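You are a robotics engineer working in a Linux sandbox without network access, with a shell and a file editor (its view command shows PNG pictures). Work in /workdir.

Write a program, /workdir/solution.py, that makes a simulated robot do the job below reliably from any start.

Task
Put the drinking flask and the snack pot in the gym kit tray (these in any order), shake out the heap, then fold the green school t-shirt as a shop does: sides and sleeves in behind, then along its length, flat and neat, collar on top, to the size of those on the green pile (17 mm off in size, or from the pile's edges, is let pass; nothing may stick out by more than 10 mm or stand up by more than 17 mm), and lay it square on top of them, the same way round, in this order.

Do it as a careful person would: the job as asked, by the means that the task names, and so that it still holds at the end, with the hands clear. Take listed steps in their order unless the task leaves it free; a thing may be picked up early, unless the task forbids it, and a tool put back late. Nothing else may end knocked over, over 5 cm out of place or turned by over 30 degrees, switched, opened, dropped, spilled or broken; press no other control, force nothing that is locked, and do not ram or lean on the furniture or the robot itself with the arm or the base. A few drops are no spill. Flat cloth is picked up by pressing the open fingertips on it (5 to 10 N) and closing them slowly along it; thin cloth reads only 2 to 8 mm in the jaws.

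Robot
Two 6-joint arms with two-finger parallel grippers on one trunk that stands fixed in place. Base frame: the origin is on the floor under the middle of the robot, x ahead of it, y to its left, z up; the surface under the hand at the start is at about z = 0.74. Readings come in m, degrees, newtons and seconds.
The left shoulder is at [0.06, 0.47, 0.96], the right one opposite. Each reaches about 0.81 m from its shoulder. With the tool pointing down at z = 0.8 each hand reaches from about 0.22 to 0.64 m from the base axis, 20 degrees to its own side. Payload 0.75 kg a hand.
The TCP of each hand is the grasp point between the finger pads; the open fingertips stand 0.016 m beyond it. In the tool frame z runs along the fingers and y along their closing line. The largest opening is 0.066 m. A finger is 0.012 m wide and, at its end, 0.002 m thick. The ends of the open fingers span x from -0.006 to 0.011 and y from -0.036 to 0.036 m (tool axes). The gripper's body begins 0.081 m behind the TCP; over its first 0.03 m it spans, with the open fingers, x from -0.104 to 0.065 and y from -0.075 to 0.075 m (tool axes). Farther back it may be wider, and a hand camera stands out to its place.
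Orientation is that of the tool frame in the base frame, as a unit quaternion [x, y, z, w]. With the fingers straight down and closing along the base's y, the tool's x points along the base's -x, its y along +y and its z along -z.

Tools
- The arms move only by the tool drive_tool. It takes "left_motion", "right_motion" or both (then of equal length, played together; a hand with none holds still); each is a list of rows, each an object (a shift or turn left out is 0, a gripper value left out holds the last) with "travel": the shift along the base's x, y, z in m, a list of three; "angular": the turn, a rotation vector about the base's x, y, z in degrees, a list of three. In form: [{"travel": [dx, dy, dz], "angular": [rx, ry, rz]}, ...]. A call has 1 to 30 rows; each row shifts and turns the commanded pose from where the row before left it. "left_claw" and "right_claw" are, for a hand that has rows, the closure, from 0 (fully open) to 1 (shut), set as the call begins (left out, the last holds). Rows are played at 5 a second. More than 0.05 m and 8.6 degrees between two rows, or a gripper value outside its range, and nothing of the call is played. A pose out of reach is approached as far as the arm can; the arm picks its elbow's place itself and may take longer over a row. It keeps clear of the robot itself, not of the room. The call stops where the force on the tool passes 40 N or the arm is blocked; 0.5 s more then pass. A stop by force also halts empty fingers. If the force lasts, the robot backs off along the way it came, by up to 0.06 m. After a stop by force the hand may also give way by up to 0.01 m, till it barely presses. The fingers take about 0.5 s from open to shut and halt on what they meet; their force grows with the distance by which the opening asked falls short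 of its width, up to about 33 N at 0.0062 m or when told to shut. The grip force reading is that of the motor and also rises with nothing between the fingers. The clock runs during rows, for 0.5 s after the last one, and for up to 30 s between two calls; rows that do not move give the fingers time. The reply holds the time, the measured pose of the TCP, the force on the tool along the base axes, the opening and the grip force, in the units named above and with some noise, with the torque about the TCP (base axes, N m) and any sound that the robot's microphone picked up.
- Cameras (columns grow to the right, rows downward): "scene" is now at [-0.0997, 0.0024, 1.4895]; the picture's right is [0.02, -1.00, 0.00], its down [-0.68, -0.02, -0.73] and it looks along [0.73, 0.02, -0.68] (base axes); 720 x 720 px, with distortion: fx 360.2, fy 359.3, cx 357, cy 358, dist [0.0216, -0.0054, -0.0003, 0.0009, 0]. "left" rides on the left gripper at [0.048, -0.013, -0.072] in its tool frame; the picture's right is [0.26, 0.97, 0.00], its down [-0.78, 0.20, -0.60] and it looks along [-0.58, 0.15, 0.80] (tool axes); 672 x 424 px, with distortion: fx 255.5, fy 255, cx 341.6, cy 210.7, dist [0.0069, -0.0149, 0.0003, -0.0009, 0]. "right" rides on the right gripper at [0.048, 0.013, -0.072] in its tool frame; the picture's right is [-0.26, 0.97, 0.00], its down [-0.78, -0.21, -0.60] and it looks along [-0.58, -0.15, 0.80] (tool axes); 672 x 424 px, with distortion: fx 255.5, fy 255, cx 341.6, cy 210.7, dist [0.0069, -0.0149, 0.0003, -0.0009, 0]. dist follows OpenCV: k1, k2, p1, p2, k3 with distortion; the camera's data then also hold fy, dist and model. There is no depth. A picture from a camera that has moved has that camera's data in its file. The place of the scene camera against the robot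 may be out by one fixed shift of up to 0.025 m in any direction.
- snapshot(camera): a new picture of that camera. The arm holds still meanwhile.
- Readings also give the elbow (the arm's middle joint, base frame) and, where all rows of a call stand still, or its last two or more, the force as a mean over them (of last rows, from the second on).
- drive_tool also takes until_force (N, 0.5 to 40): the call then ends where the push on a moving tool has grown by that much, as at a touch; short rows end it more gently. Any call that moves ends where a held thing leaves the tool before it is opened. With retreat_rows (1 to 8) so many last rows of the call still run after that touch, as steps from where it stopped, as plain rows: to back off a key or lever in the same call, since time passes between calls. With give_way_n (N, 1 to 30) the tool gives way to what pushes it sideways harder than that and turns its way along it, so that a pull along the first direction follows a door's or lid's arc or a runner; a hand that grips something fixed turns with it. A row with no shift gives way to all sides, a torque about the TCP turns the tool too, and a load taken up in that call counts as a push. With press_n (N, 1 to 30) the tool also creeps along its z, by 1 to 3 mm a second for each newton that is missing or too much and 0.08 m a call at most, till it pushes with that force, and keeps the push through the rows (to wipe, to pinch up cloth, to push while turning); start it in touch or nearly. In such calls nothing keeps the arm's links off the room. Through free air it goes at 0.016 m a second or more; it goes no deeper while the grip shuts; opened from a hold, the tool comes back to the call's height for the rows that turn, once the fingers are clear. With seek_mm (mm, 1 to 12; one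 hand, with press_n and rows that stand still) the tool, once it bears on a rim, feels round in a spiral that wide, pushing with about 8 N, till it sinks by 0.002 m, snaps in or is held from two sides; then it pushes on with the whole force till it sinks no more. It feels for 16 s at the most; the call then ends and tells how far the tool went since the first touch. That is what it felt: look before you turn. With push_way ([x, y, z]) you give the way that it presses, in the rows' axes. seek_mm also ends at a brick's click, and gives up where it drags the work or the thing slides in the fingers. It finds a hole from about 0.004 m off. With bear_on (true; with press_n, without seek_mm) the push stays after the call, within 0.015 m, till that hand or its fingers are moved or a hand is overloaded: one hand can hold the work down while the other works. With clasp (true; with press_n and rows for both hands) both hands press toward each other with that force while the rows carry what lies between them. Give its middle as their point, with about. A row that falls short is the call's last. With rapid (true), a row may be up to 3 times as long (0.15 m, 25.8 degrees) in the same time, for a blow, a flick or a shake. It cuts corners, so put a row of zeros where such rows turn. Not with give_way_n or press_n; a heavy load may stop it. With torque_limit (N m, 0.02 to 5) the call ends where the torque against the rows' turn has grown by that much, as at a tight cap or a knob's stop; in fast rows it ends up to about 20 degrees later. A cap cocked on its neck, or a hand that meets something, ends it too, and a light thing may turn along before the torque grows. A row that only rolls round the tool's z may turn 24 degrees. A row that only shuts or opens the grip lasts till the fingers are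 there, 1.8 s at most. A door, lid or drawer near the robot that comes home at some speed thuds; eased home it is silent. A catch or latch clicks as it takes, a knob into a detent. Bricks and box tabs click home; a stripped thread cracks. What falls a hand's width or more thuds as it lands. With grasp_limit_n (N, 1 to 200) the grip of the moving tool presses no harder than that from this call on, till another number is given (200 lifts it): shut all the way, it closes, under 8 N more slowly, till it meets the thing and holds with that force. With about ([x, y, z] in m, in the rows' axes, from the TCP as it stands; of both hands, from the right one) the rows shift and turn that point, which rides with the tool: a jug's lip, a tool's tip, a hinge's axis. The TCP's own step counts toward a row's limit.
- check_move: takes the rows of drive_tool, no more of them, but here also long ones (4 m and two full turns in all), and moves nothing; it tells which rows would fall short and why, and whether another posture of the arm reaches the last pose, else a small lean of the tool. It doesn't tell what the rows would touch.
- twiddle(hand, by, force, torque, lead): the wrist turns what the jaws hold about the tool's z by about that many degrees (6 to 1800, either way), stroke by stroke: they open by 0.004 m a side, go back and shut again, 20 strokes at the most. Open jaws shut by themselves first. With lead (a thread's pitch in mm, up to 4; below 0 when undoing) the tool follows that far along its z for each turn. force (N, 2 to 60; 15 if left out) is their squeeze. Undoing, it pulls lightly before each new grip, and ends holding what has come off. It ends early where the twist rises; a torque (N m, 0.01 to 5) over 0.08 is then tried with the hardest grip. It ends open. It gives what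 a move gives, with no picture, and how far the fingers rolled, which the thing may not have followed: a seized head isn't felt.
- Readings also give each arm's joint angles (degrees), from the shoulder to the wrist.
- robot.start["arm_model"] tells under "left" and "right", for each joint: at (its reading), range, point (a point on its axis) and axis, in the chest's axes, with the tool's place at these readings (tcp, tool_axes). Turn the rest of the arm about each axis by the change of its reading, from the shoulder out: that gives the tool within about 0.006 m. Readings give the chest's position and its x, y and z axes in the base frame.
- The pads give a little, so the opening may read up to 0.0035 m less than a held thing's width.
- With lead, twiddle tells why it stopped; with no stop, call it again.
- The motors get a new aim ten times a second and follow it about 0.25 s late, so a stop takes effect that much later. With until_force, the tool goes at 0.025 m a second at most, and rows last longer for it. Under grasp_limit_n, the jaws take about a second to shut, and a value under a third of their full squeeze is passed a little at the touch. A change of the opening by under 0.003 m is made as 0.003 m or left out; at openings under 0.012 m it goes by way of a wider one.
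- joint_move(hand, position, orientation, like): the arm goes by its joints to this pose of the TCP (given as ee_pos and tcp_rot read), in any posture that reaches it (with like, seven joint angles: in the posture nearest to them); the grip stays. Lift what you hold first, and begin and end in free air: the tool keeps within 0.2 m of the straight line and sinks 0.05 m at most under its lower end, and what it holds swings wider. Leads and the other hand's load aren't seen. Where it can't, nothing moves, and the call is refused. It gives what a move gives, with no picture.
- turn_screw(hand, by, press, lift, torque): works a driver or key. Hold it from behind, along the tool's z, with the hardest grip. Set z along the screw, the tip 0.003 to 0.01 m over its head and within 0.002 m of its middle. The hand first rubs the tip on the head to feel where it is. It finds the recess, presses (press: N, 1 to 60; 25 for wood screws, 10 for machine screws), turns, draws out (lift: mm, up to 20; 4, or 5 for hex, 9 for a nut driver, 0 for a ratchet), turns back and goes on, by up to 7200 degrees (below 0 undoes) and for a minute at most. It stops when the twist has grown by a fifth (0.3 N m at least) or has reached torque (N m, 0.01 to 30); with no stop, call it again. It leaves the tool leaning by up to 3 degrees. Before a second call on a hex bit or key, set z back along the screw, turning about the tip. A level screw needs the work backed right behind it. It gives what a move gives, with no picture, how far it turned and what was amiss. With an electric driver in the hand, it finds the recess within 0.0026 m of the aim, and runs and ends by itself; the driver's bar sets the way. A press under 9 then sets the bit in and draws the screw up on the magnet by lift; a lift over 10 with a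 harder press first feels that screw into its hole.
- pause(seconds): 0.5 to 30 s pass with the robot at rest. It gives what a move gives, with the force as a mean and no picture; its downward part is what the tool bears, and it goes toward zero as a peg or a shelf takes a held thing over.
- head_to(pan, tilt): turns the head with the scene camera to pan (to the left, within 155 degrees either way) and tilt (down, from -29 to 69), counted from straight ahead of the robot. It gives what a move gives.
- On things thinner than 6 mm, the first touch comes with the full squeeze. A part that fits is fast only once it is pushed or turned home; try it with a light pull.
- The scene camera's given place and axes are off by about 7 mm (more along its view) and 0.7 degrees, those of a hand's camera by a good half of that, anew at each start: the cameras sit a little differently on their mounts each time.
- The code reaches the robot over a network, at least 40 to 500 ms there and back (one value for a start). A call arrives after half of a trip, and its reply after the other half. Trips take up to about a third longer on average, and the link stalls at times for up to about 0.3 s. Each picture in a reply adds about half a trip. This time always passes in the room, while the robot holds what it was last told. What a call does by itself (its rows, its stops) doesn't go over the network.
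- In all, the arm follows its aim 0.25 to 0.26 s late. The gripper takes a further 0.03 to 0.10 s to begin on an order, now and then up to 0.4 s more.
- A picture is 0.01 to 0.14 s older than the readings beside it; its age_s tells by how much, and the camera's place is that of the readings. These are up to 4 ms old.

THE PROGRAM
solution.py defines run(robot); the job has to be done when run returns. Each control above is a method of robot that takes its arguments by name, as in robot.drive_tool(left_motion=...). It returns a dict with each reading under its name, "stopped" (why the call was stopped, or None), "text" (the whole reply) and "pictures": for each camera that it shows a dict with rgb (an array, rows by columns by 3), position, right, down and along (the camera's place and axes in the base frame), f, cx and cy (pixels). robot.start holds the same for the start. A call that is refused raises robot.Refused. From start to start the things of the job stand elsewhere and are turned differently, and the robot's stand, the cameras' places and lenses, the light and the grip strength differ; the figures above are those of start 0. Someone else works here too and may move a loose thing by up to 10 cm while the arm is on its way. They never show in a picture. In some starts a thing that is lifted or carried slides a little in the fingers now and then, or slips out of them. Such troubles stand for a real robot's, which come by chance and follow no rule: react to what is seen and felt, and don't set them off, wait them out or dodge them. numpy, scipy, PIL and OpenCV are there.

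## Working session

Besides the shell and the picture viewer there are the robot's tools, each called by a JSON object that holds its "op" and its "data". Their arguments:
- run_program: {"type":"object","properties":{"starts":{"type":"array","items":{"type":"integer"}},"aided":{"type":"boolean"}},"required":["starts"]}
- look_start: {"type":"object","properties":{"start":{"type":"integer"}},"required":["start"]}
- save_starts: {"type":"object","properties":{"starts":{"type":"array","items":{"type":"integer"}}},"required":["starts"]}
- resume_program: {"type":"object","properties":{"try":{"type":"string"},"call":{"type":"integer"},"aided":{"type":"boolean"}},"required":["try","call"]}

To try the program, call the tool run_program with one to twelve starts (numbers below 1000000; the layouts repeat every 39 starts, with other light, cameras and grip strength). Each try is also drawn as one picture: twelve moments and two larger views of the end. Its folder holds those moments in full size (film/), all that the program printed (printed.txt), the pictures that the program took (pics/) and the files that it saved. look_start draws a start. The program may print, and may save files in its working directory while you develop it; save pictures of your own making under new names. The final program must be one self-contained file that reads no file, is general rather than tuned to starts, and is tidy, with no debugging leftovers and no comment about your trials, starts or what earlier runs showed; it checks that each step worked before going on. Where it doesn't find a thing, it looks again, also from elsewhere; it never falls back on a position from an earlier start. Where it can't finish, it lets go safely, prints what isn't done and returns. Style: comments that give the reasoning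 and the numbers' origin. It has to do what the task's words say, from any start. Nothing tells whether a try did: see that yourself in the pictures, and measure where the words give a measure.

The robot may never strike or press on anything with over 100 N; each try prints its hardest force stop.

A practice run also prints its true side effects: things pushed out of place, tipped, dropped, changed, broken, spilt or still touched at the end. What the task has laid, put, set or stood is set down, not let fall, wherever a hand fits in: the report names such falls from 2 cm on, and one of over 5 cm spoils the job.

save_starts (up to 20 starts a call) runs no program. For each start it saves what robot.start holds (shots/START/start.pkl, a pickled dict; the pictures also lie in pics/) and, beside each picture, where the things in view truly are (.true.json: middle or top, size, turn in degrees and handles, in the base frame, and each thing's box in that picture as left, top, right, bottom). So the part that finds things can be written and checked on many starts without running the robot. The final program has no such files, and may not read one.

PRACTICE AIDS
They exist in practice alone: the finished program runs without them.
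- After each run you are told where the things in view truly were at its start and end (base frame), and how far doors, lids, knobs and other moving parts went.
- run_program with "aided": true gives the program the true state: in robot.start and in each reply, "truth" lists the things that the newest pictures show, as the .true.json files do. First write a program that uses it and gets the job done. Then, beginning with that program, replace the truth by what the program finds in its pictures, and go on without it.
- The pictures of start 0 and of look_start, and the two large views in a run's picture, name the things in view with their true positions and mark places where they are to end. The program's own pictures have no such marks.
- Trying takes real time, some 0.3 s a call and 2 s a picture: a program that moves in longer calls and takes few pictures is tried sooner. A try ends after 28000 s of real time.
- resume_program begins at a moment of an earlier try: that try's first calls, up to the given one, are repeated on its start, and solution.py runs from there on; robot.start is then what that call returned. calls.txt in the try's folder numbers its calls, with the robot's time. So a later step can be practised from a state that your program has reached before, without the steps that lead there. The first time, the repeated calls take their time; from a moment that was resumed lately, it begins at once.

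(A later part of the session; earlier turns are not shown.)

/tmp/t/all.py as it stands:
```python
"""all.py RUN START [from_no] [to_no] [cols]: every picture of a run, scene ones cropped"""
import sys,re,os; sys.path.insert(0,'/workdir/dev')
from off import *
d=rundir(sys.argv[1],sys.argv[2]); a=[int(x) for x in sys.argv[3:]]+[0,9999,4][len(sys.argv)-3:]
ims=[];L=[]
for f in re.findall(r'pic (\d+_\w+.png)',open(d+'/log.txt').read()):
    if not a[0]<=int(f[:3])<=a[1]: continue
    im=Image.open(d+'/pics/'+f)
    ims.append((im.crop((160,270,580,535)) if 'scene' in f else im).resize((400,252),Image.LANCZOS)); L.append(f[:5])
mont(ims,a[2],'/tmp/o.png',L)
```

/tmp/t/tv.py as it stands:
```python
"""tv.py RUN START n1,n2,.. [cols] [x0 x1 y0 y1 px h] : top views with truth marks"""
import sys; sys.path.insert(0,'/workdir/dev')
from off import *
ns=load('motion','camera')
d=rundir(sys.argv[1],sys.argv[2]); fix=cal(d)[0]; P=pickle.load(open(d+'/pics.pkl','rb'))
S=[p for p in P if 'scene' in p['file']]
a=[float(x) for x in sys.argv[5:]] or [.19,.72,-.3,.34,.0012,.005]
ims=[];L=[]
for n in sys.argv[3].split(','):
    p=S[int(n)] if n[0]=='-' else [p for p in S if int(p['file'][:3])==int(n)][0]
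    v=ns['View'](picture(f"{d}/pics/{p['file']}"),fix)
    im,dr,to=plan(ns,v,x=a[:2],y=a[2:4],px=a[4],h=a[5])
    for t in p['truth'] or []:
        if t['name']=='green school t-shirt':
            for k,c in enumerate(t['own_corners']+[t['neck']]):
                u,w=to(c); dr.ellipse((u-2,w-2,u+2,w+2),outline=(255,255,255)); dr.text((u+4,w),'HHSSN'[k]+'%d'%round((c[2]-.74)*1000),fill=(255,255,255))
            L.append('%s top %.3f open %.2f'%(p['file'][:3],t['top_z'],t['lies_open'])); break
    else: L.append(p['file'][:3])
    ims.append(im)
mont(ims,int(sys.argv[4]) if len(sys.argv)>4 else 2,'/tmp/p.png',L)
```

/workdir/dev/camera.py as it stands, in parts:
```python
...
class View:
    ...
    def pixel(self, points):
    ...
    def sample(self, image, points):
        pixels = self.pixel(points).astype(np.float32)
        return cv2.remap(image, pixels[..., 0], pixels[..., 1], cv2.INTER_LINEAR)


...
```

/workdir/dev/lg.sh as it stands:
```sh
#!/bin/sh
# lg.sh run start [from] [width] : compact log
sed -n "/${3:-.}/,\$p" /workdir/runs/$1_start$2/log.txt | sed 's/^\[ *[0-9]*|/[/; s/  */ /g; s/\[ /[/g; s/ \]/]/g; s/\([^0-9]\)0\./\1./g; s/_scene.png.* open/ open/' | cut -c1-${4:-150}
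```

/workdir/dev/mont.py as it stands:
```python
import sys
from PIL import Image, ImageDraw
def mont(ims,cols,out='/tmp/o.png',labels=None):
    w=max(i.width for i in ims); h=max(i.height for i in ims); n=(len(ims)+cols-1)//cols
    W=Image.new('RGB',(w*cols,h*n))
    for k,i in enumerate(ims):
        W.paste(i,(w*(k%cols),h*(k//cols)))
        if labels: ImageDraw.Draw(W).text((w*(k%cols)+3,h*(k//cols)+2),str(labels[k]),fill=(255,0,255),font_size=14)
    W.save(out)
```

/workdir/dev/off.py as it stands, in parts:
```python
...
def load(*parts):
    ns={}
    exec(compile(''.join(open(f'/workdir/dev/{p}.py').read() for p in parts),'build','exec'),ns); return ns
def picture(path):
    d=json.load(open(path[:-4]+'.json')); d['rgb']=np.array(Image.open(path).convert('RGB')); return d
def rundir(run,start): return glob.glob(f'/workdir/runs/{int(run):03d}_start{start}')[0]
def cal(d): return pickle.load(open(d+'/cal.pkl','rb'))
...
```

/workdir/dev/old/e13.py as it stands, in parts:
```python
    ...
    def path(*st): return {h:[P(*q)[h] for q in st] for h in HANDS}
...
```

```bash
cd /workdir; dev/lg.sh 024 44 | head -30; echo; dev/lg.sh 024 46 . 170; python3 /tmp/t/all.py 024 46
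```

```text
[4.0] calibrate L [.287 .368 .772] e=[-3 -2 12] l=15 F=[3 0 4] w=65.9 R [.279 -.102 .76] e=[-1 -2 0] l=15 F=[1 0 3] w=65.9
 pic 003 open .21 top .851
[7.3] calibrate L [.557 .38 .767] e=[-3 0 7] l=15 F=[2 -1 2] w=65.9 R [.471 -.122 .758] e=[1 -2 -2] l=15 F=[2 1 4] w=65.9
 pic 005 open .21 top .851
 pic 006_right.png
[10.6] park L [.329 .397 .962] e=[-1 -3 2] l=1 F=[8 -3 0] w=65.9 R [.329 -.418 .957] e=[-1 2 -3] l=1 F=[7 2 1] w=65.9
 pic 008 open .21 top .851
 locate tray [.602 -.352 -.425] q=.68 err [-6. -.]
 locate pot [.465 -.355 5.905] q=.04 err [-97. -130.]
[12.6] find L [.328 .398 .969] e=[-2 -2 9] l=1 F=[0 0 4] w=65.9 R [.329 -.42 .965] e=[-1 0 5] l=1 F=[1 0 3] w=65.9
 pic 010 open .21 top .851
 locate pot [.471 -.349 -82.404] q=.03 err [-91. -124.]
[14.2] find L [.331 .399 1.041] e=[1 -1 1] l=1 F=[1 -1 -5] w=65.9 R [.326 -.42 1.037] e=[-4 0 -3] l=1 F=[1 0 -4] w=65.9
 pic 012 open .21 top .851
 locate pot [.632 -.424 -85.166] q=.00 err [70. -199.]
[15.9] find L [.33 .4 1.125] e=[0 0 5] l=1 F=[-6 2 -6] w=65.9 R [.328 -.421 1.121] e=[-2 -1 1] l=0 F=[-6 0 -6] w=65.9
Traceback (most recent call last):
 File "solution.py", line 1291, in run
 try: f(robot)
 ~^^^^^^^
 File "solution.py", line 1318, in run
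 stow(b); fold_shirt(b); print('done')
 ~~~~^^^
 File "solution.py", line 543, in stow
 poses = {name: bench.find(name, view, least=GLIMPSED) for name in STOWED}
 ~~~~~~~~~~^^^^^^^^^^^^^^^^^^^^^^^^^^^^
 File "solution.py", line 496, in find
 raise Trouble(f"the {name} is not to be seen")
<run_path>.Trouble: the pot is not to be seen


[4.1] calibrate L [.293 .369 .77] e=[3 -1 10] l=15 F=[2 -1 3] w=66.0 R [.279 -.101 .764] e=[-1 -1 4] l=14 F=[1 1 4] w=66.0
 pic 003 open .18 top .857
[7.2] calibrate L [.558 .373 .767] e=[-2 -7 7] l=15 F=[3 -1 3] w=66.0 R [.47 -.12 .764] e=[0 0 4] l=14 F=[2 2 2] w=66.0
 pic 005 open .18 top .857
 pic 006_right.png
[10.3] park L [.335 .398 .963] e=[5 -2 3] l=1 F=[8 -1 0] w=66.0 R [.335 -.415 .962] e=[5 5 2] l=0 F=[9 2 0] w=66.0
 pic 008 open .18 top .857
 locate tray [.612 -.345 -.668] q=.76 err [-3. 3.]
 locate pot [.569 -.216 -1.671] q=.89 err [-3. 4.]
 locate flask [.661 -.219 3.047] q=.67 err [1. 3.]
[13.0] take R [.513 -.219 .891] e=[-7 -4 1] l=22 F=[-7 -5 1] w=66.0
 pic 010 open .18 top .857
 locate pot [.569 -.216 -1.953] q=.88 err [-3. 4.]
 locate tray [.613 -.345 -.224] q=.57 err [-2. 3.]
[14.8] take R [.56 -.214 .795] e=[-5 -1 -2] l=22 F=[-9 -6 3] w=66.0
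 pic 012_right.png
[16.3] take R [.574 -.219 .754] e=[-6 -1 -1] l=22 F=[-9 -6 4] w=66.0
[18.2] grip R [.576 -.219 .755] e=[-3 -1 -1] l=22 F=[-3 -3 3] w=47.6
[19.6] set_down R [.569 -.223 .808] e=[-7 -4 -21] l=21 F=[1 0 -7] w=47.6
[21.8] set_down R [.592 -.357 .819] e=[-5 -2 -14] l=21 F=[9 2 -5] w=47.6
 pic 018 open .18 top .857
 locate tray [.611 -.345 -1.301] q=.59 err [-4. 3.]
[23.7] set_down R [.601 -.354 .783] e=[-1 -2 3] l=22 F=[1 0 5] w=47.6
[25.8] press R [.601 -.354 .763] e=[-1 -2 -18] l=22 F=[1 0 4] w=47.6
[28.0] press R [.602 -.354 .76] e=[0 -2 -1] l=22 F=[-1 0 6] w=47.6
[29.4] grip R [.601 -.354 .759] e=[0 -2 1] l=22 F=[2 0 3] w=62.6
[30.8] stow R [.57 -.357 .89] e=[-1 -2 -17] l=21 F=[1 0 -5] w=62.6
[32.1] take R [.632 -.233 .885] e=[-1 -3 -5] l=22 F=[-13 -6 0] w=65.6
 pic 026 open .18 top .857
 locate flask [.66 -.219 6.036] q=.68 err [. 3.]
 locate tray [.611 -.344 -.952] q=.79 err [-3. 4.]
[33.8] take R [.652 -.222 .826] e=[-4 -3 -6] l=21 F=[-15 -7 1] w=65.6
 pic 028_right.png
[35.2] take R [.667 -.216 .798] e=[-4 0 -4] l=22 F=[-18 -6 1] w=65.6
[37.2] grip R [.669 -.216 .797] e=[-2 0 -5] l=22 F=[12 6 5] w=42.2
[38.6] set_down R [.665 -.217 .87] e=[-4 -1 -27] l=22 F=[15 6 -4] w=42.2
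[40.4] set_down R [.653 -.32 .887] e=[-3 -2 -20] l=20 F=[19 5 -2] w=42.2
 pic 034 open .18 top .857
 locate tray [.611 -.344 -.707] q=.82 err [-3. 4.]
[42.2] set_down R [.657 -.318 .849] e=[-2 -2 0] l=22 F=[2 1 4] w=42.2
[44.4] press R [.657 -.318 .825] e=[-2 -2 -25] l=22 F=[2 0 4] w=42.2
[46.6] press R [.657 -.318 .802] e=[-2 -2 -20] l=22 F=[-4 -1 5] w=42.2
[48.2] grip R [.656 -.318 .798] e=[-3 -2 -2] l=22 F=[-13 -2 1] w=56.1
[49.3] stow R [.625 -.33 .887] e=[-4 0 -20] l=20 F=[1 0 -6] w=56.1
[51.7] park L [.332 .398 .963] e=[2 -2 3] l=1 F=[1 0 -1] w=66.0 R [.335 -.419 .963] e=[5 1 3] l=1 F=[6 1 0] w=66.0
 pic 043 open .18 top .857
 locate tray [.611 -.344 -.419] q=.68 err [-3. 4.]
 locate pot [.593 -.35 -1.291] q=.80 err [-3. 4.]
 locate flask [.658 -.322 -3.864] q=.41 err [11. -2.]
 pic 044 open .18 top .857
 locate pile [.37 -.287 -.113] q=.62 err [-8. 8.]
 pic 045 open .18 top .857
ONE [.355 .173]
[55.4] pinch L [.373 .178 .778] e=[3 0 8] l=1 F=[2 -1 5] w=40.1
[56.6] pinch L [.368 .18 .748] e=[1 2 8] l=1 F=[2 -2 4] w=40.1
[58.2] press L [.368 .18 .741] e=[2 1 2] l=1 F=[-8 6 16] w=40.5
[61.2] grip L [.369 .18 .741] e=[3 2 5] l=1 F=[-6 6 13] w=4.1
[64.5] hang L [.403 .067 1.293] e=[3 0 -7] l=65 F=[-7 8 -10] w=3.4
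[66.8] hang L [.404 .069 1.301] e=[4 2 1] l=65 F=[-7 8 -12] w=3.4
[71.4] draw_out L [.314 .391 .766] e=[4 1 1] l=3 F=[2 -1 4] w=3.4
 pic 056 open .49 top .788
strip [[.545, .006], [.373, -.001]] [.448 .396]
[75.2] pinch R [.532 .015 .768] e=[-4 -5 -2] l=30 F=[-11 -10 2] w=40.1
[76.2] pinch R [.536 .019 .752] e=[-4 -5 2] l=30 F=[-13 -11 7] w=40.1
[77.8] press R [.539 .022 .751] e=[-2 -3 1] l=31 F=[-9 -9 9] w=40.1
[84.3] grip R [.537 .025 .752] e=[-3 1 6] l=31 F=[-13 -12 8] w=4.1
[87.3] hang L [.423 .293 1.188] e=[3 3 -12] l=52 F=[-6 2 -5] w=3.4 R [.422 -.144 1.184] e=[2 6 -16] l=52 F=[1 1 -4] w=3.1
[89.5] hang L [.419 .29 1.194] e=[-1 0 -6] l=53 F=[-5 2 -7] w=3.4 R [.418 -.146 1.19] e=[-2 4 -10] l=52 F=[-3 -2 -7] w=3.1
[92.8] spread L [.297 .27 .765] e=[2 0 5] l=3 F=[1 -2 5] w=3.4 R [.258 -.151 .765] e=[-2 -1 5] l=3 F=[0 2 4] w=3.1
 pic 067 open .51 top .786
found .0058 [.122 -.091 44.763] [[.379, .133], [.054, -.138]]
NEXT left shoulder [.472 .117]
[94.5] grip L [.295 .272 .762] e=[0 2 1] l=3 F=[0 -1 3] w=30.3
[98.1] pinch L [.464 .106 .767] e=[2 2 -3] l=2 F=[2 -1 4] w=40.5
[99.1] pinch L [.461 .106 .748] e=[1 3 -3] l=2 F=[0 0 4] w=40.5
[101.2] press L [.462 .104 .742] e=[3 1 -9] l=1 F=[-10 9 12] w=39.4
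[107.9] grip L [.463 .103 .742] e=[3 0 5] l=1 F=[3 0 12] w=3.7
[110.7] hang L [.421 .252 1.183] e=[1 -3 -17] l=50 F=[0 -1 -3] w=3.4 R [.417 -.094 1.196] e=[-3 -9 -4] l=53 F=[-6 -6 -4] w=3.1
[112.0] hang L [.419 .254 1.193] e=[-1 -2 -7] l=51 F=[-5 3 -7] w=3.4 R [.416 -.089 1.193] e=[-4 -4 -7] l=53 F=[-6 -7 -7] w=3.1
 pic 077 open .19 top 1.209
sun cells 10
[115.3] spread L [.291 .25 .754] e=[6 -1 4] l=1 F=[1 -2 3] w=3.4 R [.286 -.083 .756] e=[1 -3 6] l=2 F=[0 2 4] w=3.1
[116.7] grip L [.289 .251 .752] e=[4 0 2] l=1 F=[2 -2 3] w=16.3 R [.285 -.084 .754] e=[0 -4 4] l=2 F=[1 1 2] w=16.0
[119.7] wipe_off L [.329 .357 .887] e=[-1 -3 -3] l=17 F=[7 -4 1] w=16.3 R [.328 -.32 .892] e=[-2 0 2] l=17 F=[7 4 -1] w=16.0
 pic 082 open .37 top .779
FLAT False -1 [2.2000e-01 -3.0000e-02 7.7041e+01] astray .61 crease [-.063 -.05 -.036 -.019 -. .01 -.085] sun 0
Traceback (most recent call last):
 File "solution.py", line 1291, in run
 try: f(robot)
 ~^^^^^^^
 File "solution.py", line 1318, in run
 stow(b); fold_shirt(b); print('done')
 ~~~~~~~~~~^^^
 File "solution.py", line 1243, in fold_shirt
 second_side(bench, *first_side(bench))
 ~~~~~~~~~~^^^^^^^
 File "solution.py", line 1057, in first_side
 raise Trouble("the shirt does not lie flat")
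<run_path>.Trouble: the shirt does not lie flat
```

View /tmp/o.png

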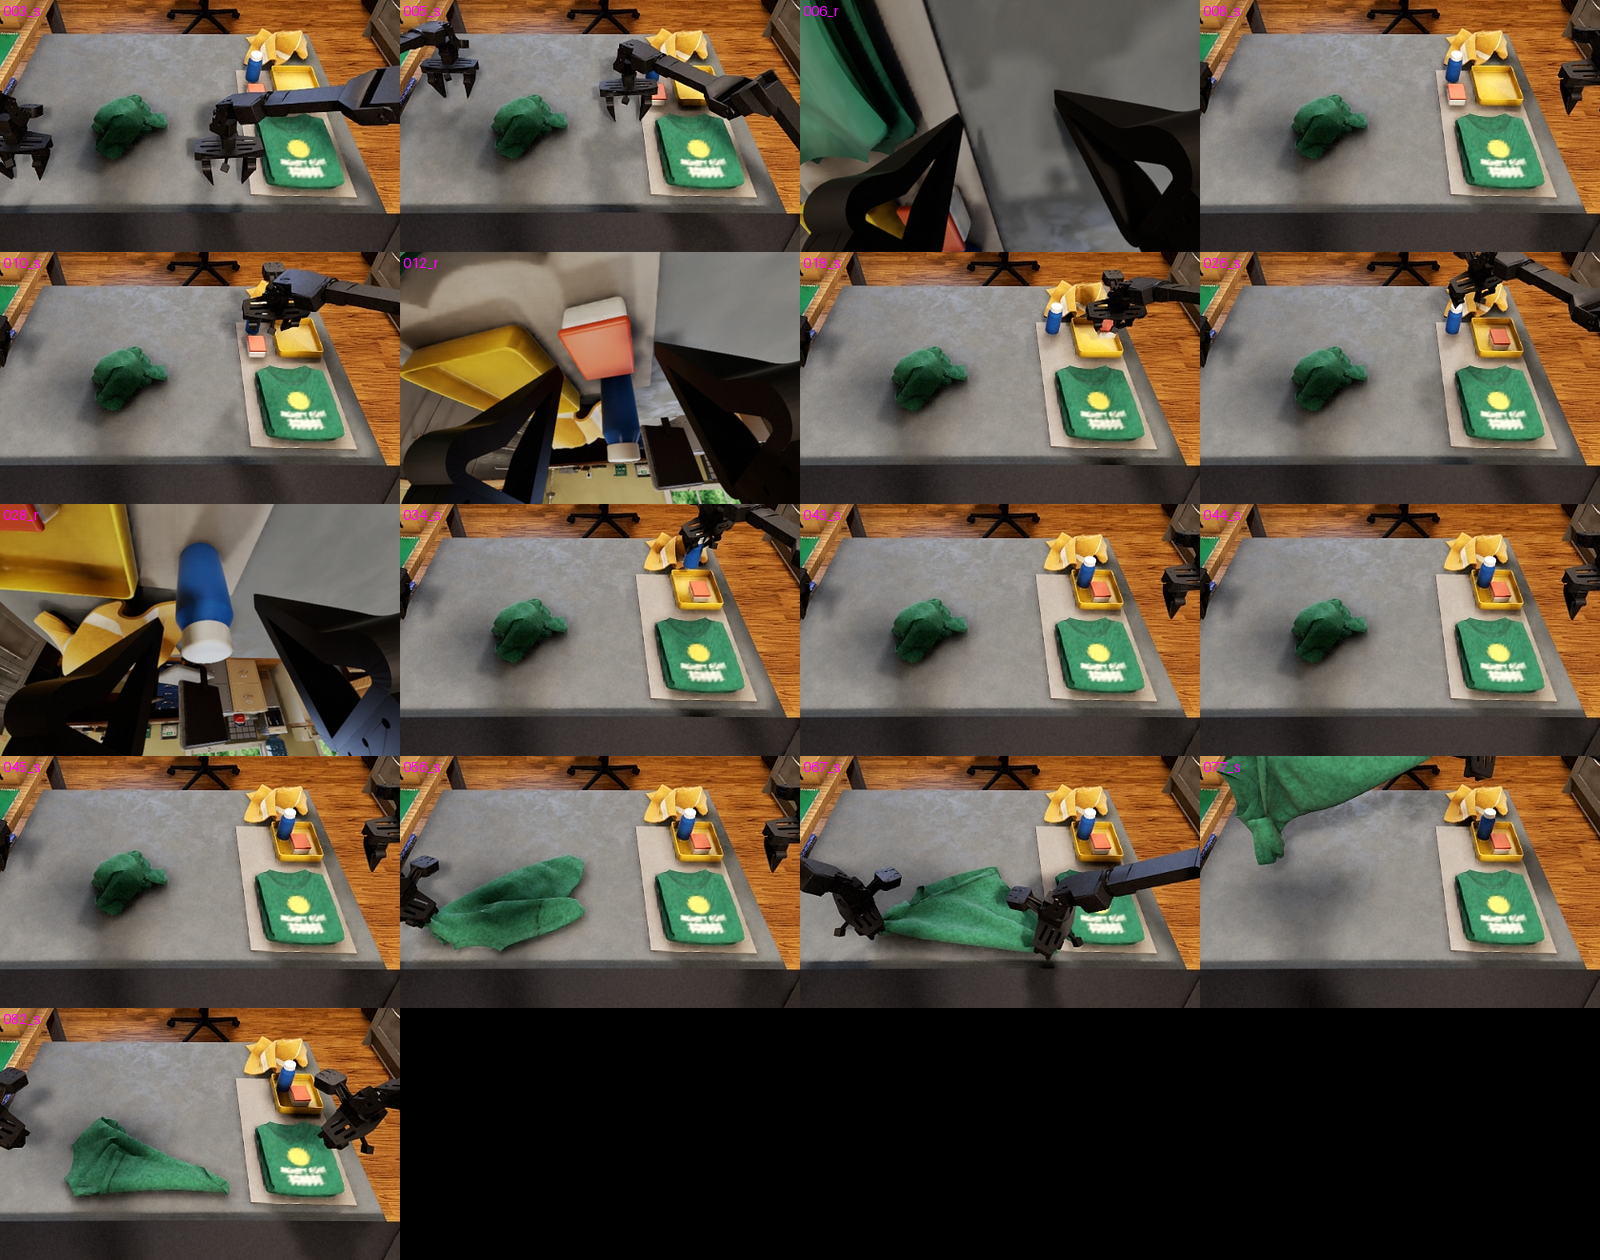

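```bash
cd /workdir; python3 /tmp/t/tv.py 024 46 56,67,82 3 .19 .72 -.2 .45 .0013 .005; python3 - <<'E'
import sys; sys.path.insert(0,'/workdir/dev')
from off import *
ns=load('motion','camera','things')
d=rundir('024','44'); fix,off,bal,hb=cal(d)[:4]
v=ns['View'](picture(d+'/pics/008_scene.png'),fix)
px=v.pixel([0.56,-0.225,0.777]).round().astype(int); print(px,bal)
h,s,b=ns['colours'](v,bal)
sl=np.s_[px[1]-6:px[1]+7:2,px[0]-8:px[0]+9:2]
np.set_printoptions(linewidth=200)
print(v.rgb[px[1],px[0]]); print(h[sl].round()); print(s[sl].round(2)); print((s*b)[sl].round())
Image.open(d+'/pics/008_scene.png').crop((380,270,580,500)).resize((800,920),Image.LANCZOS).save('/tmp/o.png')
E
```

```text
[442 362] [255. 255. 255.]
[255 255 255]
[[ 58.  57.  58.  60.  60.  62.  68.  60.  63.]
 [ 60.  60.  60.  60. 348. 322.  65.  62.  62.]
 [ 59.  60.  60. 218. 240. 168. 165.  60.  61.]
 [ 61.  60.  89. 240. 180. 177. 176.  69.  62.]
 [ 60.  60. 159. 228. 240.   0. 352. 240.  59.]
 [ 62.  60. 133. 206. 300. 178.   2.  92.  56.]
 [ 63.  60.  60.  64.  78.  77.  45.  59.  60.]]
[[0.13 0.12 0.08 0.04 0.01 0.   0.   0.01 0.01]
 [0.08 0.04 0.02 0.01 0.   0.   0.   0.02 0.02]
 [0.05 0.01 0.   0.   0.   0.   0.   0.01 0.02]
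 [0.05 0.   0.   0.   0.   0.   0.   0.   0.01]
 [0.05 0.01 0.   0.   0.   0.   0.   0.   0.01]
 [0.05 0.01 0.   0.   0.   0.   0.   0.   0.01]
 [0.04 0.02 0.   0.01 0.01 0.01 0.01 0.01 0.02]]
[[34. 31. 21. 10.  3.  1.  0.  2.  3.]
 [22. 11.  6.  1.  0.  0.  0.  4.  5.]
 [13.  2.  0.  0.  0.  0.  0.  2.  5.]
 [12.  1.  0.  0.  0.  1.  0.  1.  3.]
 [13.  3.  0.  1.  0.  0.  1.  1.  2.]
 [13.  4.  1.  0.  0.  0.  0.  1.  2.]
 [10.  6.  1.  1.  1.  2.  2.  2.  4.]]
```

View /tmp/p.png

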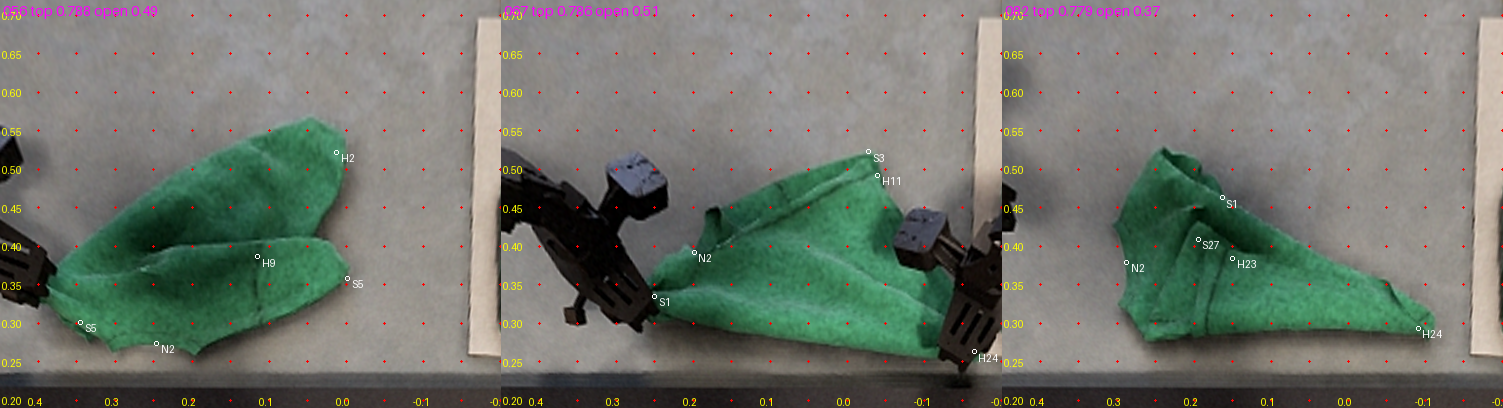

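View /tmp/o.png

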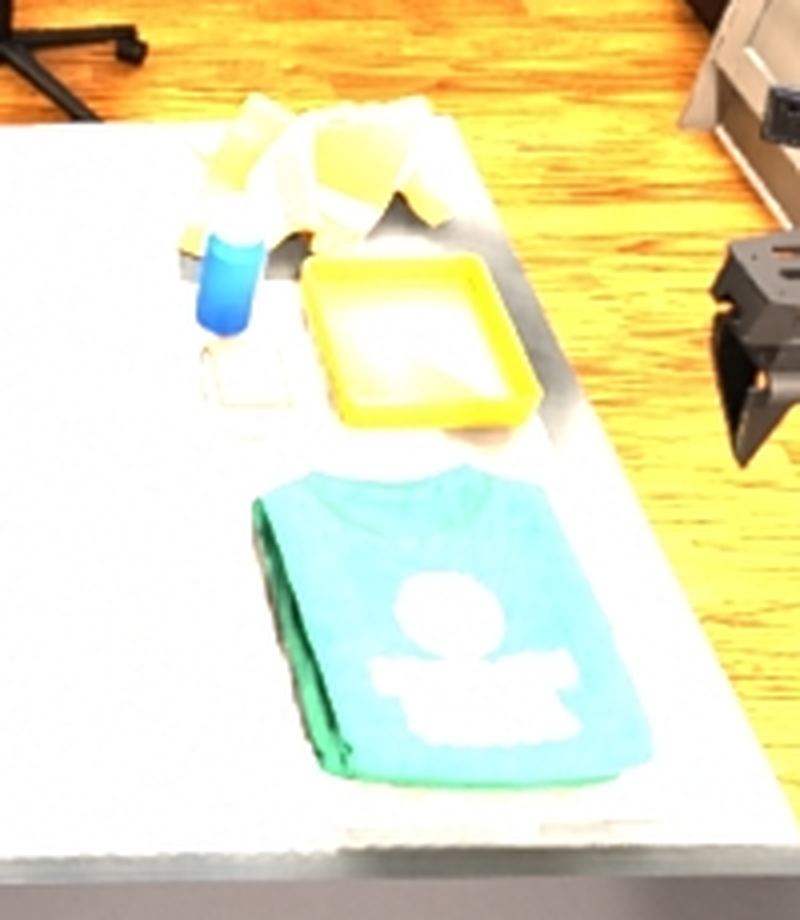

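```bash
cd /workdir; python3 - <<'E'
import sys; sys.path.insert(0,'/workdir/dev')
from off import *
d=rundir('024','44'); print(sorted(os.listdir(d+'/pics'))[:30])
import glob
ims=[Image.open(f).resize((500,500) if 'scene' in f else (500,315)) for f in sorted(glob.glob(d+'/pics/*.png'))]
ims=[Image.open(f) for f in sorted(glob.glob(d+'/pics/*.png'))]
o=[]
for im in ims:
    c=Image.new('RGB',(400,400)); im=im.copy(); im.thumbnail((400,400)); c.paste(im); o.append(c)
mont(o,4,'/tmp/o.png',[os.path.basename(f) for f in sorted(glob.glob(d+'/pics/*.png'))])
E
cat dev/off.py; cat dev/t_th.py
```

```text
['000_left.json', '000_left.png', '000_right.json', '000_right.png', '000_scene.json', '000_scene.png', '003_scene.json', '003_scene.png', '005_scene.json', '005_scene.png', '006_right.json', '006_right.png', '008_scene.json', '008_scene.png', '010_scene.json', '010_scene.png', '012_scene.json', '012_scene.png']
"""Offline helpers: load the build's namespace and a run's pictures."""
import sys,os,json,pickle,glob
import numpy as np, cv2
from PIL import Image, ImageDraw
sys.path.insert(0,'/workdir/dev')
from mont import mont
def load(*parts):
    ns={}
    exec(compile(''.join(open(f'/workdir/dev/{p}.py').read() for p in parts),'build','exec'),ns); return ns
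def picture(path):
    d=json.load(open(path[:-4]+'.json')); d['rgb']=np.array(Image.open(path).convert('RGB')); return d
def rundir(run,start): return glob.glob(f'/workdir/runs/{int(run):03d}_start{start}')[0]
def cal(d): return pickle.load(open(d+'/cal.pkl','rb'))
def plan(ns,view,x=(0.19,0.80),y=(-0.45,0.5),h=0.005,px=0.001,grid=0.05):
    """top view, x up, y left"""
    xs=np.arange(x[1],x[0],-px); ys=np.arange(y[1],y[0],-px)
    X,Y=np.meshgrid(xs,ys,indexing='ij')
    pix=view.pixel(np.stack([X,Y,np.full_like(X,.74+h)],-1)).astype(np.float32)
    im=Image.fromarray(cv2.remap(view.rgb,pix[...,0],pix[...,1],cv2.INTER_CUBIC)); d=ImageDraw.Draw(im)
    to=lambda p:((y[1]-p[1])/px,(x[1]-p[0])/px)
    if grid:
        for gx in np.arange(np.ceil(x[0]/grid)*grid,x[1],grid):
            for gy in np.arange(np.ceil(y[0]/grid)*grid,y[1],grid):
                u,v=to((gx,gy)); d.ellipse((u-1,v-1,u+1,v+1),fill=(255,0,0))
            d.text((2,to((gx,0))[1]-5),'%.2f'%gx,fill=(255,255,0))
        for gy in np.arange(np.ceil(y[0]/grid/2)*grid*2,y[1],grid*2): d.text((to((0,gy))[0]-10,im.height-12),'%.1f'%gy,fill=(255,255,0))
    return im,d,to
import sys,glob,pickle,json,time; sys.path.insert(0,'dev')
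import cam; from mont import *
exec(''.join(open(f'dev/{f}.py').read() for f in ('motion','camera','things')))
np.set_printoptions(precision=1,suppress=True,linewidth=200)
N={'pot':'snack pot','flask':'drinking flask','tray':'gym kit tray','pile':'folded green t-shirt'}
ims=[]
for s in (0,2,4,5,8,11):
    P=pickle.load(open(f'runs/006_start{s}/pics.pkl','rb')); fix=pickle.load(open(f'/tmp/fix{s}.pkl','rb'))
    V=View(cam.load(f'runs/006_start{s}/pics/'+P[0]['file']),fix); g=table_grey(V); o=''; t0=time.time()
    im=cv2.resize(V.rgb,None,fx=2,fy=2,interpolation=cv2.INTER_CUBIC)
    for n in N:
        p,q=locate(V,g,n,*(([.38,-.31],.15) if n=="pile" else ([.55,-.28],.25))); T=[x for p_ in P for x in p_['truth'] if x['name']==N[n]]; t=max(T,key=lambda x:x['centre'][2])
        o+=f" {n} {(p[:2]-t['centre'][:2])*1000} {wrap(p[2]-t['yaw']-90,180):.1f} q={q:.2f}"
        cv2.polylines(im,[cv2.convexHull((V.pixel(placed(SHAPES[n][1],p))*2+.5).astype(np.float32)).astype(np.int32)],True,(255,0,255),1)
    print(s,o,'lying %.2f'%locate(V,g,'lying flask',[.55,-.28],.25)[1],'%.1fs'%(time.time()-t0))
    u=(V.pixel(at([.5,-.32],0))*2).astype(int); ims.append(Image.fromarray(im[u[1]-200:u[1]+180,u[0]-140:u[0]+160]))
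mont(ims,6)
Q=[]
for s in range(39):
    V=View(cam.load(f'shots/{s}/pics/000_scene.png')); g=table_grey(V)
    r=[locate(V,g,n,*(([.38,-.31],.15) if n=="pile" else ([.55,-.28],.25))) for n in N]; Q.append([x[1] for x in r]+[np.linalg.norm(r[0][0][:2]-r[1][0][:2]),np.linalg.norm(r[0][0][:2]-r[2][0][:2]),np.linalg.norm(r[0][0][:2]-r[3][0][:2])])
np.set_printoptions(precision=3); print(np.percentile(Q,[0,10,50,90,100],axis=0))
```

View /tmp/o.png

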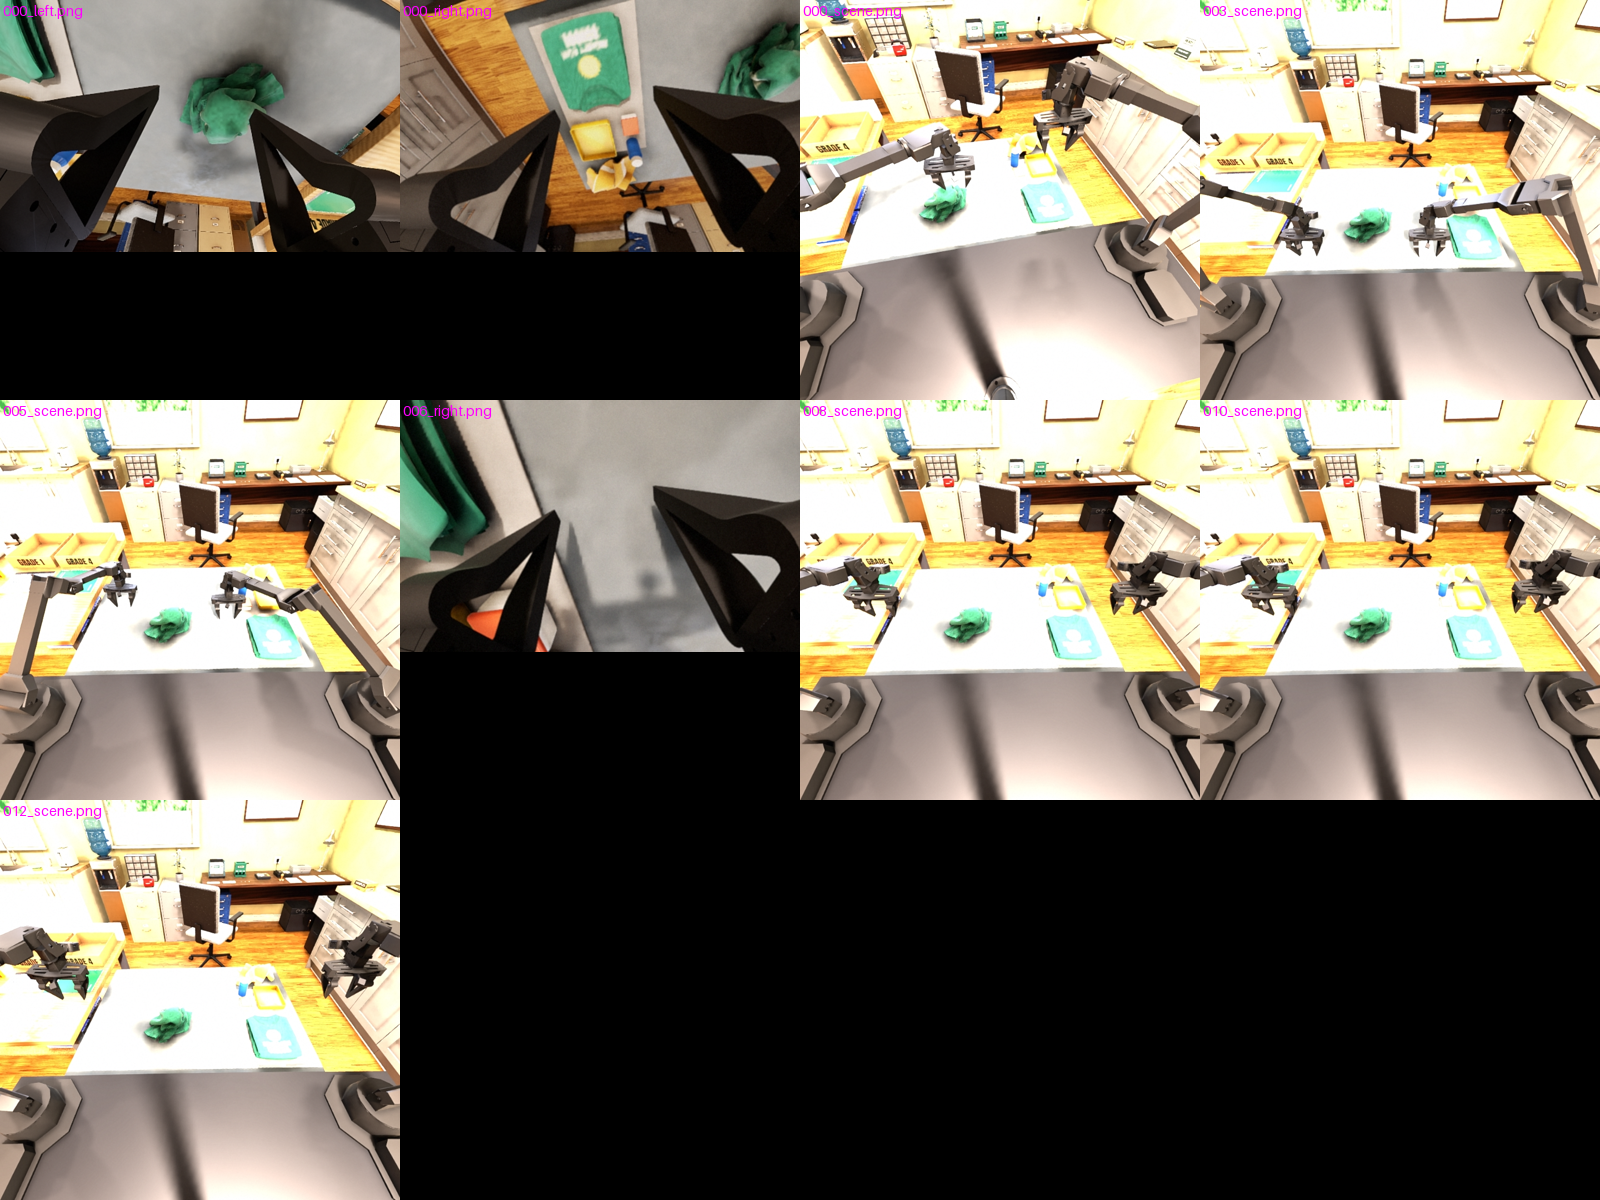

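{"op": "save_starts", "data": {"starts": [39,40,41,42,43,44,45,46,47,48,49,50,51,52,53,54,55,56,57,58]}}

```text
shots/39: start.pkl, pics/000_scene.true.json, pics/000_right.true.json, pics/000_left.true.json
shots/40: start.pkl, pics/000_scene.true.json, pics/000_right.true.json, pics/000_left.true.json
shots/41: start.pkl, pics/000_scene.true.json, pics/000_right.true.json, pics/000_left.true.json
shots/42: start.pkl, pics/000_scene.true.json, pics/000_right.true.json, pics/000_left.true.json
shots/43: start.pkl, pics/000_scene.true.json, pics/000_right.true.json, pics/000_left.true.json
shots/44: start.pkl, pics/000_scene.true.json, pics/000_right.true.json, pics/000_left.true.json
shots/45: start.pkl, pics/000_scene.true.json, pics/000_right.true.json, pics/000_left.true.json
shots/46: start.pkl, pics/000_scene.true.json, pics/000_right.true.json, pics/000_left.true.json
shots/47: start.pkl, pics/000_scene.true.json, pics/000_right.true.json, pics/000_left.true.json
shots/48: start.pkl, pics/000_scene.true.json, pics/000_right.true.json, pics/000_left.true.json
shots/49: start.pkl, pics/000_scene.true.json, pics/000_right.true.json, pics/000_left.true.json
shots/50: start.pkl, pics/000_scene.true.json, pics/000_right.true.json, pics/000_left.true.json
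shots/51: start.pkl, pics/000_scene.true.json, pics/000_right.true.json, pics/000_left.true.json
shots/52: start.pkl, pics/000_scene.true.json, pics/000_right.true.json, pics/000_left.true.json
shots/53: start.pkl, pics/000_scene.true.json, pics/000_right.true.json, pics/000_left.true.json
shots/54: start.pkl, pics/000_scene.true.json, pics/000_right.true.json, pics/000_left.true.json
shots/55: start.pkl, pics/000_scene.true.json, pics/000_right.true.json, pics/000_left.true.json
shots/56: start.pkl, pics/000_scene.true.json, pics/000_right.true.json, pics/000_left.true.json
shots/57: start.pkl, pics/000_scene.true.json, pics/000_right.true.json, pics/000_left.true.json
shots/58: start.pkl, pics/000_scene.true.json, pics/000_right.true.json, pics/000_left.true.json
```

```bash
cd /workdir; cat > /tmp/t/expo.py <<'E'
import sys; sys.path.insert(0,'/workdir/dev')
from off import *
ns=load('motion','camera','things')
R=[]
for s in sorted(int(x) for x in os.listdir('/workdir/shots')):
    P=pickle.load(open(f'/workdir/shots/{s}/start.pkl','rb'))
    v=ns['View'](P['pictures']['scene']); g=ns['table_grey'](v)
    hs=[np.median(P['pictures'][h]['rgb'][:150].reshape(-1,3),axis=0).mean() for h in('left','right')]
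    R.append((g.mean(),s,np.round(P.get('head pan, tilt',[0,0])),np.round(hs)))
R.sort(key=lambda r:r[0])
print([(int(r[0]),r[1]) for r in R])
for r in R[-8:]+R[:3]: print(r)
E
python3 /tmp/t/expo.py
```

```text
[(101, 31), (105, 12), (107, 15), (113, 56), (119, 17), (119, 8), (119, 50), (124, 57), (125, 32), (132, 46), (133, 4), (133, 5), (133, 10), (134, 53), (135, 36), (137, 19), (138, 2), (138, 30), (140, 29), (143, 20), (144, 9), (144, 45), (146, 11), (147, 40), (149, 0), (149, 7), (150, 24), (151, 42), (155, 28), (156, 37), (160, 25), (160, 52), (160, 21), (161, 41), (161, 49), (161, 55), (162, 6), (163, 13), (164, 43), (165, 38), (165, 51), (165, 58), (171, 26), (173, 18), (176, 47), (176, 3), (177, 48), (179, 27), (183, 1), (185, 54), (187, 14), (187, 16), (194, 39), (199, 23), (204, 34), (208, 35), (209, 22), (224, 33), (255, 44)]
(np.float64(187.66666666666666), 16, array([-5., 50.]), array([187., 144.]))
(np.float64(194.33333333333334), 39, array([-4., 58.]), array([146., 122.]))
(np.float64(199.33333333333334), 23, array([-2., 46.]), array([132., 152.]))
(np.float64(204.33333333333334), 34, array([-6., 55.]), array([162., 100.]))
(np.float64(208.0), 35, array([-1., 47.]), array([149., 176.]))
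(np.float64(209.66666666666666), 22, array([-6., 58.]), array([174., 154.]))
(np.float64(224.0), 33, array([-2., 41.]), array([178., 148.]))
(np.float64(255.0), 44, array([-9., 52.]), array([162., 143.]))
(np.float64(101.0), 31, array([ 0., 44.]), array([139., 126.]))
(np.float64(105.83333333333333), 12, array([ 0., 38.]), array([130., 112.]))
(np.float64(107.66666666666667), 15, array([ 1., 39.]), array([116.,  96.]))
```

{"op": "save_starts", "data": {"starts": [59,60,61,62,63,64,65,66,67,68,69,70,71,72,73,74,75,76,77,83]}}

```text
shots/59: start.pkl, pics/000_scene.true.json, pics/000_right.true.json, pics/000_left.true.json
shots/60: start.pkl, pics/000_scene.true.json, pics/000_right.true.json, pics/000_left.true.json
shots/61: start.pkl, pics/000_scene.true.json, pics/000_right.true.json, pics/000_left.true.json
shots/62: start.pkl, pics/000_scene.true.json, pics/000_right.true.json, pics/000_left.true.json
shots/63: start.pkl, pics/000_scene.true.json, pics/000_right.true.json, pics/000_left.true.json
shots/64: start.pkl, pics/000_scene.true.json, pics/000_right.true.json, pics/000_left.true.json
shots/65: start.pkl, pics/000_scene.true.json, pics/000_right.true.json, pics/000_left.true.json
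shots/66: start.pkl, pics/000_scene.true.json, pics/000_right.true.json, pics/000_left.true.json
shots/67: start.pkl, pics/000_scene.true.json, pics/000_right.true.json, pics/000_left.true.json
shots/68: start.pkl, pics/000_scene.true.json, pics/000_right.true.json, pics/000_left.true.json
shots/69: start.pkl, pics/000_scene.true.json, pics/000_right.true.json, pics/000_left.true.json
shots/70: start.pkl, pics/000_scene.true.json, pics/000_right.true.json, pics/000_left.true.json
shots/71: start.pkl, pics/000_scene.true.json, pics/000_right.true.json, pics/000_left.true.json
shots/72: start.pkl, pics/000_scene.true.json, pics/000_right.true.json, pics/000_left.true.json
shots/73: start.pkl, pics/000_scene.true.json, pics/000_right.true.json, pics/000_left.true.json
shots/74: start.pkl, pics/000_scene.true.json, pics/000_right.true.json, pics/000_left.true.json
shots/75: start.pkl, pics/000_scene.true.json, pics/000_right.true.json, pics/000_left.true.json
shots/76: start.pkl, pics/000_scene.true.json, pics/000_right.true.json, pics/000_left.true.json
shots/77: start.pkl, pics/000_scene.true.json, pics/000_right.true.json, pics/000_left.true.json
shots/83: start.pkl, pics/000_scene.true.json, pics/000_right.true.json, pics/000_left.true.json
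```

```bash
python3 /tmp/t/expo.py
```

```text
[(101, 31), (105, 12), (107, 15), (113, 56), (115, 67), (119, 17), (119, 8), (119, 50), (124, 57), (125, 32), (132, 46), (133, 4), (133, 5), (133, 10), (134, 53), (134, 66), (135, 36), (137, 19), (138, 2), (138, 30), (140, 29), (141, 60), (143, 74), (143, 20), (144, 9), (144, 45), (146, 11), (147, 40), (147, 83), (149, 0), (149, 7), (150, 24), (151, 42), (153, 71), (153, 72), (155, 28), (156, 37), (157, 63), (160, 25), (160, 52), (160, 21), (161, 41), (161, 49), (161, 55), (162, 6), (163, 13), (164, 43), (165, 38), (165, 51), (165, 58), (165, 68), (168, 76), (171, 26), (173, 75), (173, 18), (176, 47), (176, 62), (176, 3), (177, 48), (178, 59), (178, 69), (179, 27), (179, 61), (180, 77), (183, 1), (185, 54), (185, 73), (187, 14), (187, 16), (194, 39), (199, 23), (204, 34), (206, 70), (208, 35), (209, 65), (209, 22), (224, 33), (254, 64), (255, 44)]
(np.float64(204.33333333333334), 34, array([-6., 55.]), array([162., 100.]))
(np.float64(206.33333333333334), 70, array([-6., 42.]), array([190., 132.]))
(np.float64(208.0), 35, array([-1., 47.]), array([149., 176.]))
(np.float64(209.0), 65, array([ 3., 54.]), array([154., 152.]))
(np.float64(209.66666666666666), 22, array([-6., 58.]), array([174., 154.]))
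(np.float64(224.0), 33, array([-2., 41.]), array([178., 148.]))
(np.float64(254.0), 64, array([ 1., 56.]), array([191., 194.]))
(np.float64(255.0), 44, array([-9., 52.]), array([162., 143.]))
(np.float64(101.0), 31, array([ 0., 44.]), array([139., 126.]))
(np.float64(105.83333333333333), 12, array([ 0., 38.]), array([130., 112.]))
(np.float64(107.66666666666667), 15, array([ 1., 39.]), array([116.,  96.]))
```

```bash
cd /workdir; python3 - <<'E'
import sys; sys.path.insert(0,'/workdir/dev')
from off import *
ns=load('motion','camera','things')
seen=set()
for d in sorted(glob.glob('/workdir/runs/0*_start*')):
    s=d.split('start')[1]
    fs=sorted(glob.glob(d+'/pics/*scene.png'))
    if s in seen or len(fs)<3 or not fs[0].endswith('000_scene.png'): continue
    seen.add(s); o=[]
    for f in fs[:1]+fs[2:4]+fs[-1:]:
        p=picture(f); v=ns['View'](p)
        plat=v.sample(v.rgb,np.array([[[x,y,0.75] for x in (0.1,0.15,0.18) for y in (-0.2,-0.1,0.15,0.2)]]))
        o.append((round(np.degrees(np.arcsin(-p['along'][2]))),int(ns['table_grey'](v).mean()),int(np.median(plat)),int(v.rgb.mean())))
    print(s,o)
o=[Image.open(f'shots/{s}/pics/000_scene.png').resize((530,530)) for s in (64,33,31)]
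mont(o,3,'/tmp/o.png',['64','33','31'])
E
```

```text
0 [(43, 149, 46, 96), (45, 154, 46, 92), (45, 154, 46, 92)]
1 [(45, 183, 63, 110), (45, 185, 63, 106), (45, 185, 63, 106)]
3 [(55, 176, 65, 90), (45, 164, 59, 95), (45, 164, 59, 95)]
10 [(48, 133, 41, 88), (45, 132, 42, 86), (45, 128, 41, 85), (45, 127, 41, 85)]
11 [(38, 146, 48, 97), (45, 158, 52, 93), (45, 155, 46, 91), (45, 155, 51, 91)]
16 [(50, 187, 69, 112), (45, 180, 68, 113), (45, 177, 64, 111), (45, 178, 66, 110)]
5 [(42, 133, 40, 78), (45, 136, 43, 76), (45, 135, 41, 74), (45, 136, 43, 77)]
6 [(60, 162, 54, 96), (45, 155, 52, 93), (45, 150, 42, 91), (45, 152, 51, 93)]
7 [(52, 149, 53, 88), (45, 146, 49, 88), (45, 145, 42, 86), (45, 144, 49, 85)]
8 [(40, 119, 41, 91), (45, 134, 49, 88), (45, 126, 44, 86), (45, 126, 49, 87)]
9 [(51, 144, 42, 82), (45, 139, 43, 85), (45, 136, 39, 81), (45, 140, 44, 84)]
2 [(46, 138, 52, 97), (45, 145, 51, 97), (45, 138, 56, 98), (45, 145, 55, 98)]
4 [(58, 133, 42, 73), (45, 129, 36, 72), (45, 123, 40, 72), (45, 131, 39, 72)]
12 [(38, 105, 39, 88), (45, 119, 41, 85), (45, 125, 39, 85), (45, 125, 41, 85)]
13 [(43, 163, 49, 90), (45, 158, 51, 89), (45, 167, 53, 90), (45, 166, 54, 90)]
14 [(48, 187, 59, 95), (45, 174, 57, 92), (45, 187, 55, 94), (45, 186, 55, 94)]
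15 [(39, 107, 35, 80), (45, 109, 39, 76), (45, 115, 38, 77), (45, 114, 39, 77)]
17 [(39, 119, 48, 96), (45, 131, 53, 93), (45, 140, 52, 94), (45, 140, 51, 94)]
18 [(47, 173, 58, 108), (45, 173, 60, 107), (45, 181, 69, 110), (45, 181, 70, 110)]
19 [(46, 137, 44, 96), (45, 137, 48, 98), (45, 144, 48, 98), (45, 144, 49, 98)]
20 [(45, 143, 44, 96), (45, 137, 43, 95), (45, 146, 47, 95), (45, 146, 47, 95)]
21 [(50, 160, 52, 80), (45, 150, 51, 82), (45, 158, 51, 85), (45, 158, 51, 85)]
22 [(58, 209, 85, 119), (45, 199, 77, 120), (45, 208, 77, 121), (45, 208, 77, 122)]
33 [(41, 224, 91, 107), (45, 225, 91, 98), (45, 230, 94, 103), (45, 229, 94, 104)]
35 [(47, 208, 71, 112), (45, 199, 70, 113), (45, 208, 69, 116), (45, 209, 71, 116)]
39 [(58, 194, 65, 76), (45, 182, 59, 78), (45, 189, 60, 81), (45, 191, 59, 81)]
40 [(47, 147, 49, 90), (45, 143, 45, 89), (45, 151, 49, 91), (45, 151, 49, 91)]
42 [(54, 151, 36, 85), (45, 141, 40, 86), (45, 148, 46, 87), (45, 150, 46, 87)]
43 [(52, 164, 48, 85), (45, 155, 47, 86), (45, 161, 49, 87), (45, 160, 47, 87)]
51 [(42, 165, 59, 84), (45, 168, 62, 81), (45, 173, 62, 84), (45, 177, 63, 84)]
53 [(50, 134, 43, 70), (45, 130, 44, 72), (45, 134, 43, 75), (45, 138, 44, 74)]
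58 [(53, 165, 50, 103), (45, 150, 46, 101), (45, 157, 49, 102), (45, 158, 51, 102)]
74 [(49, 143, 41, 89), (45, 132, 40, 90), (45, 140, 49, 91), (45, 139, 48, 91)]
44 [(52, 255, 151, 189), (45, 255, 155, 187), (45, 255, 153, 188), (45, 255, 153, 187)]
46 [(41, 132, 44, 89), (45, 135, 37, 87), (45, 141, 50, 89), (45, 140, 48, 88)]
```

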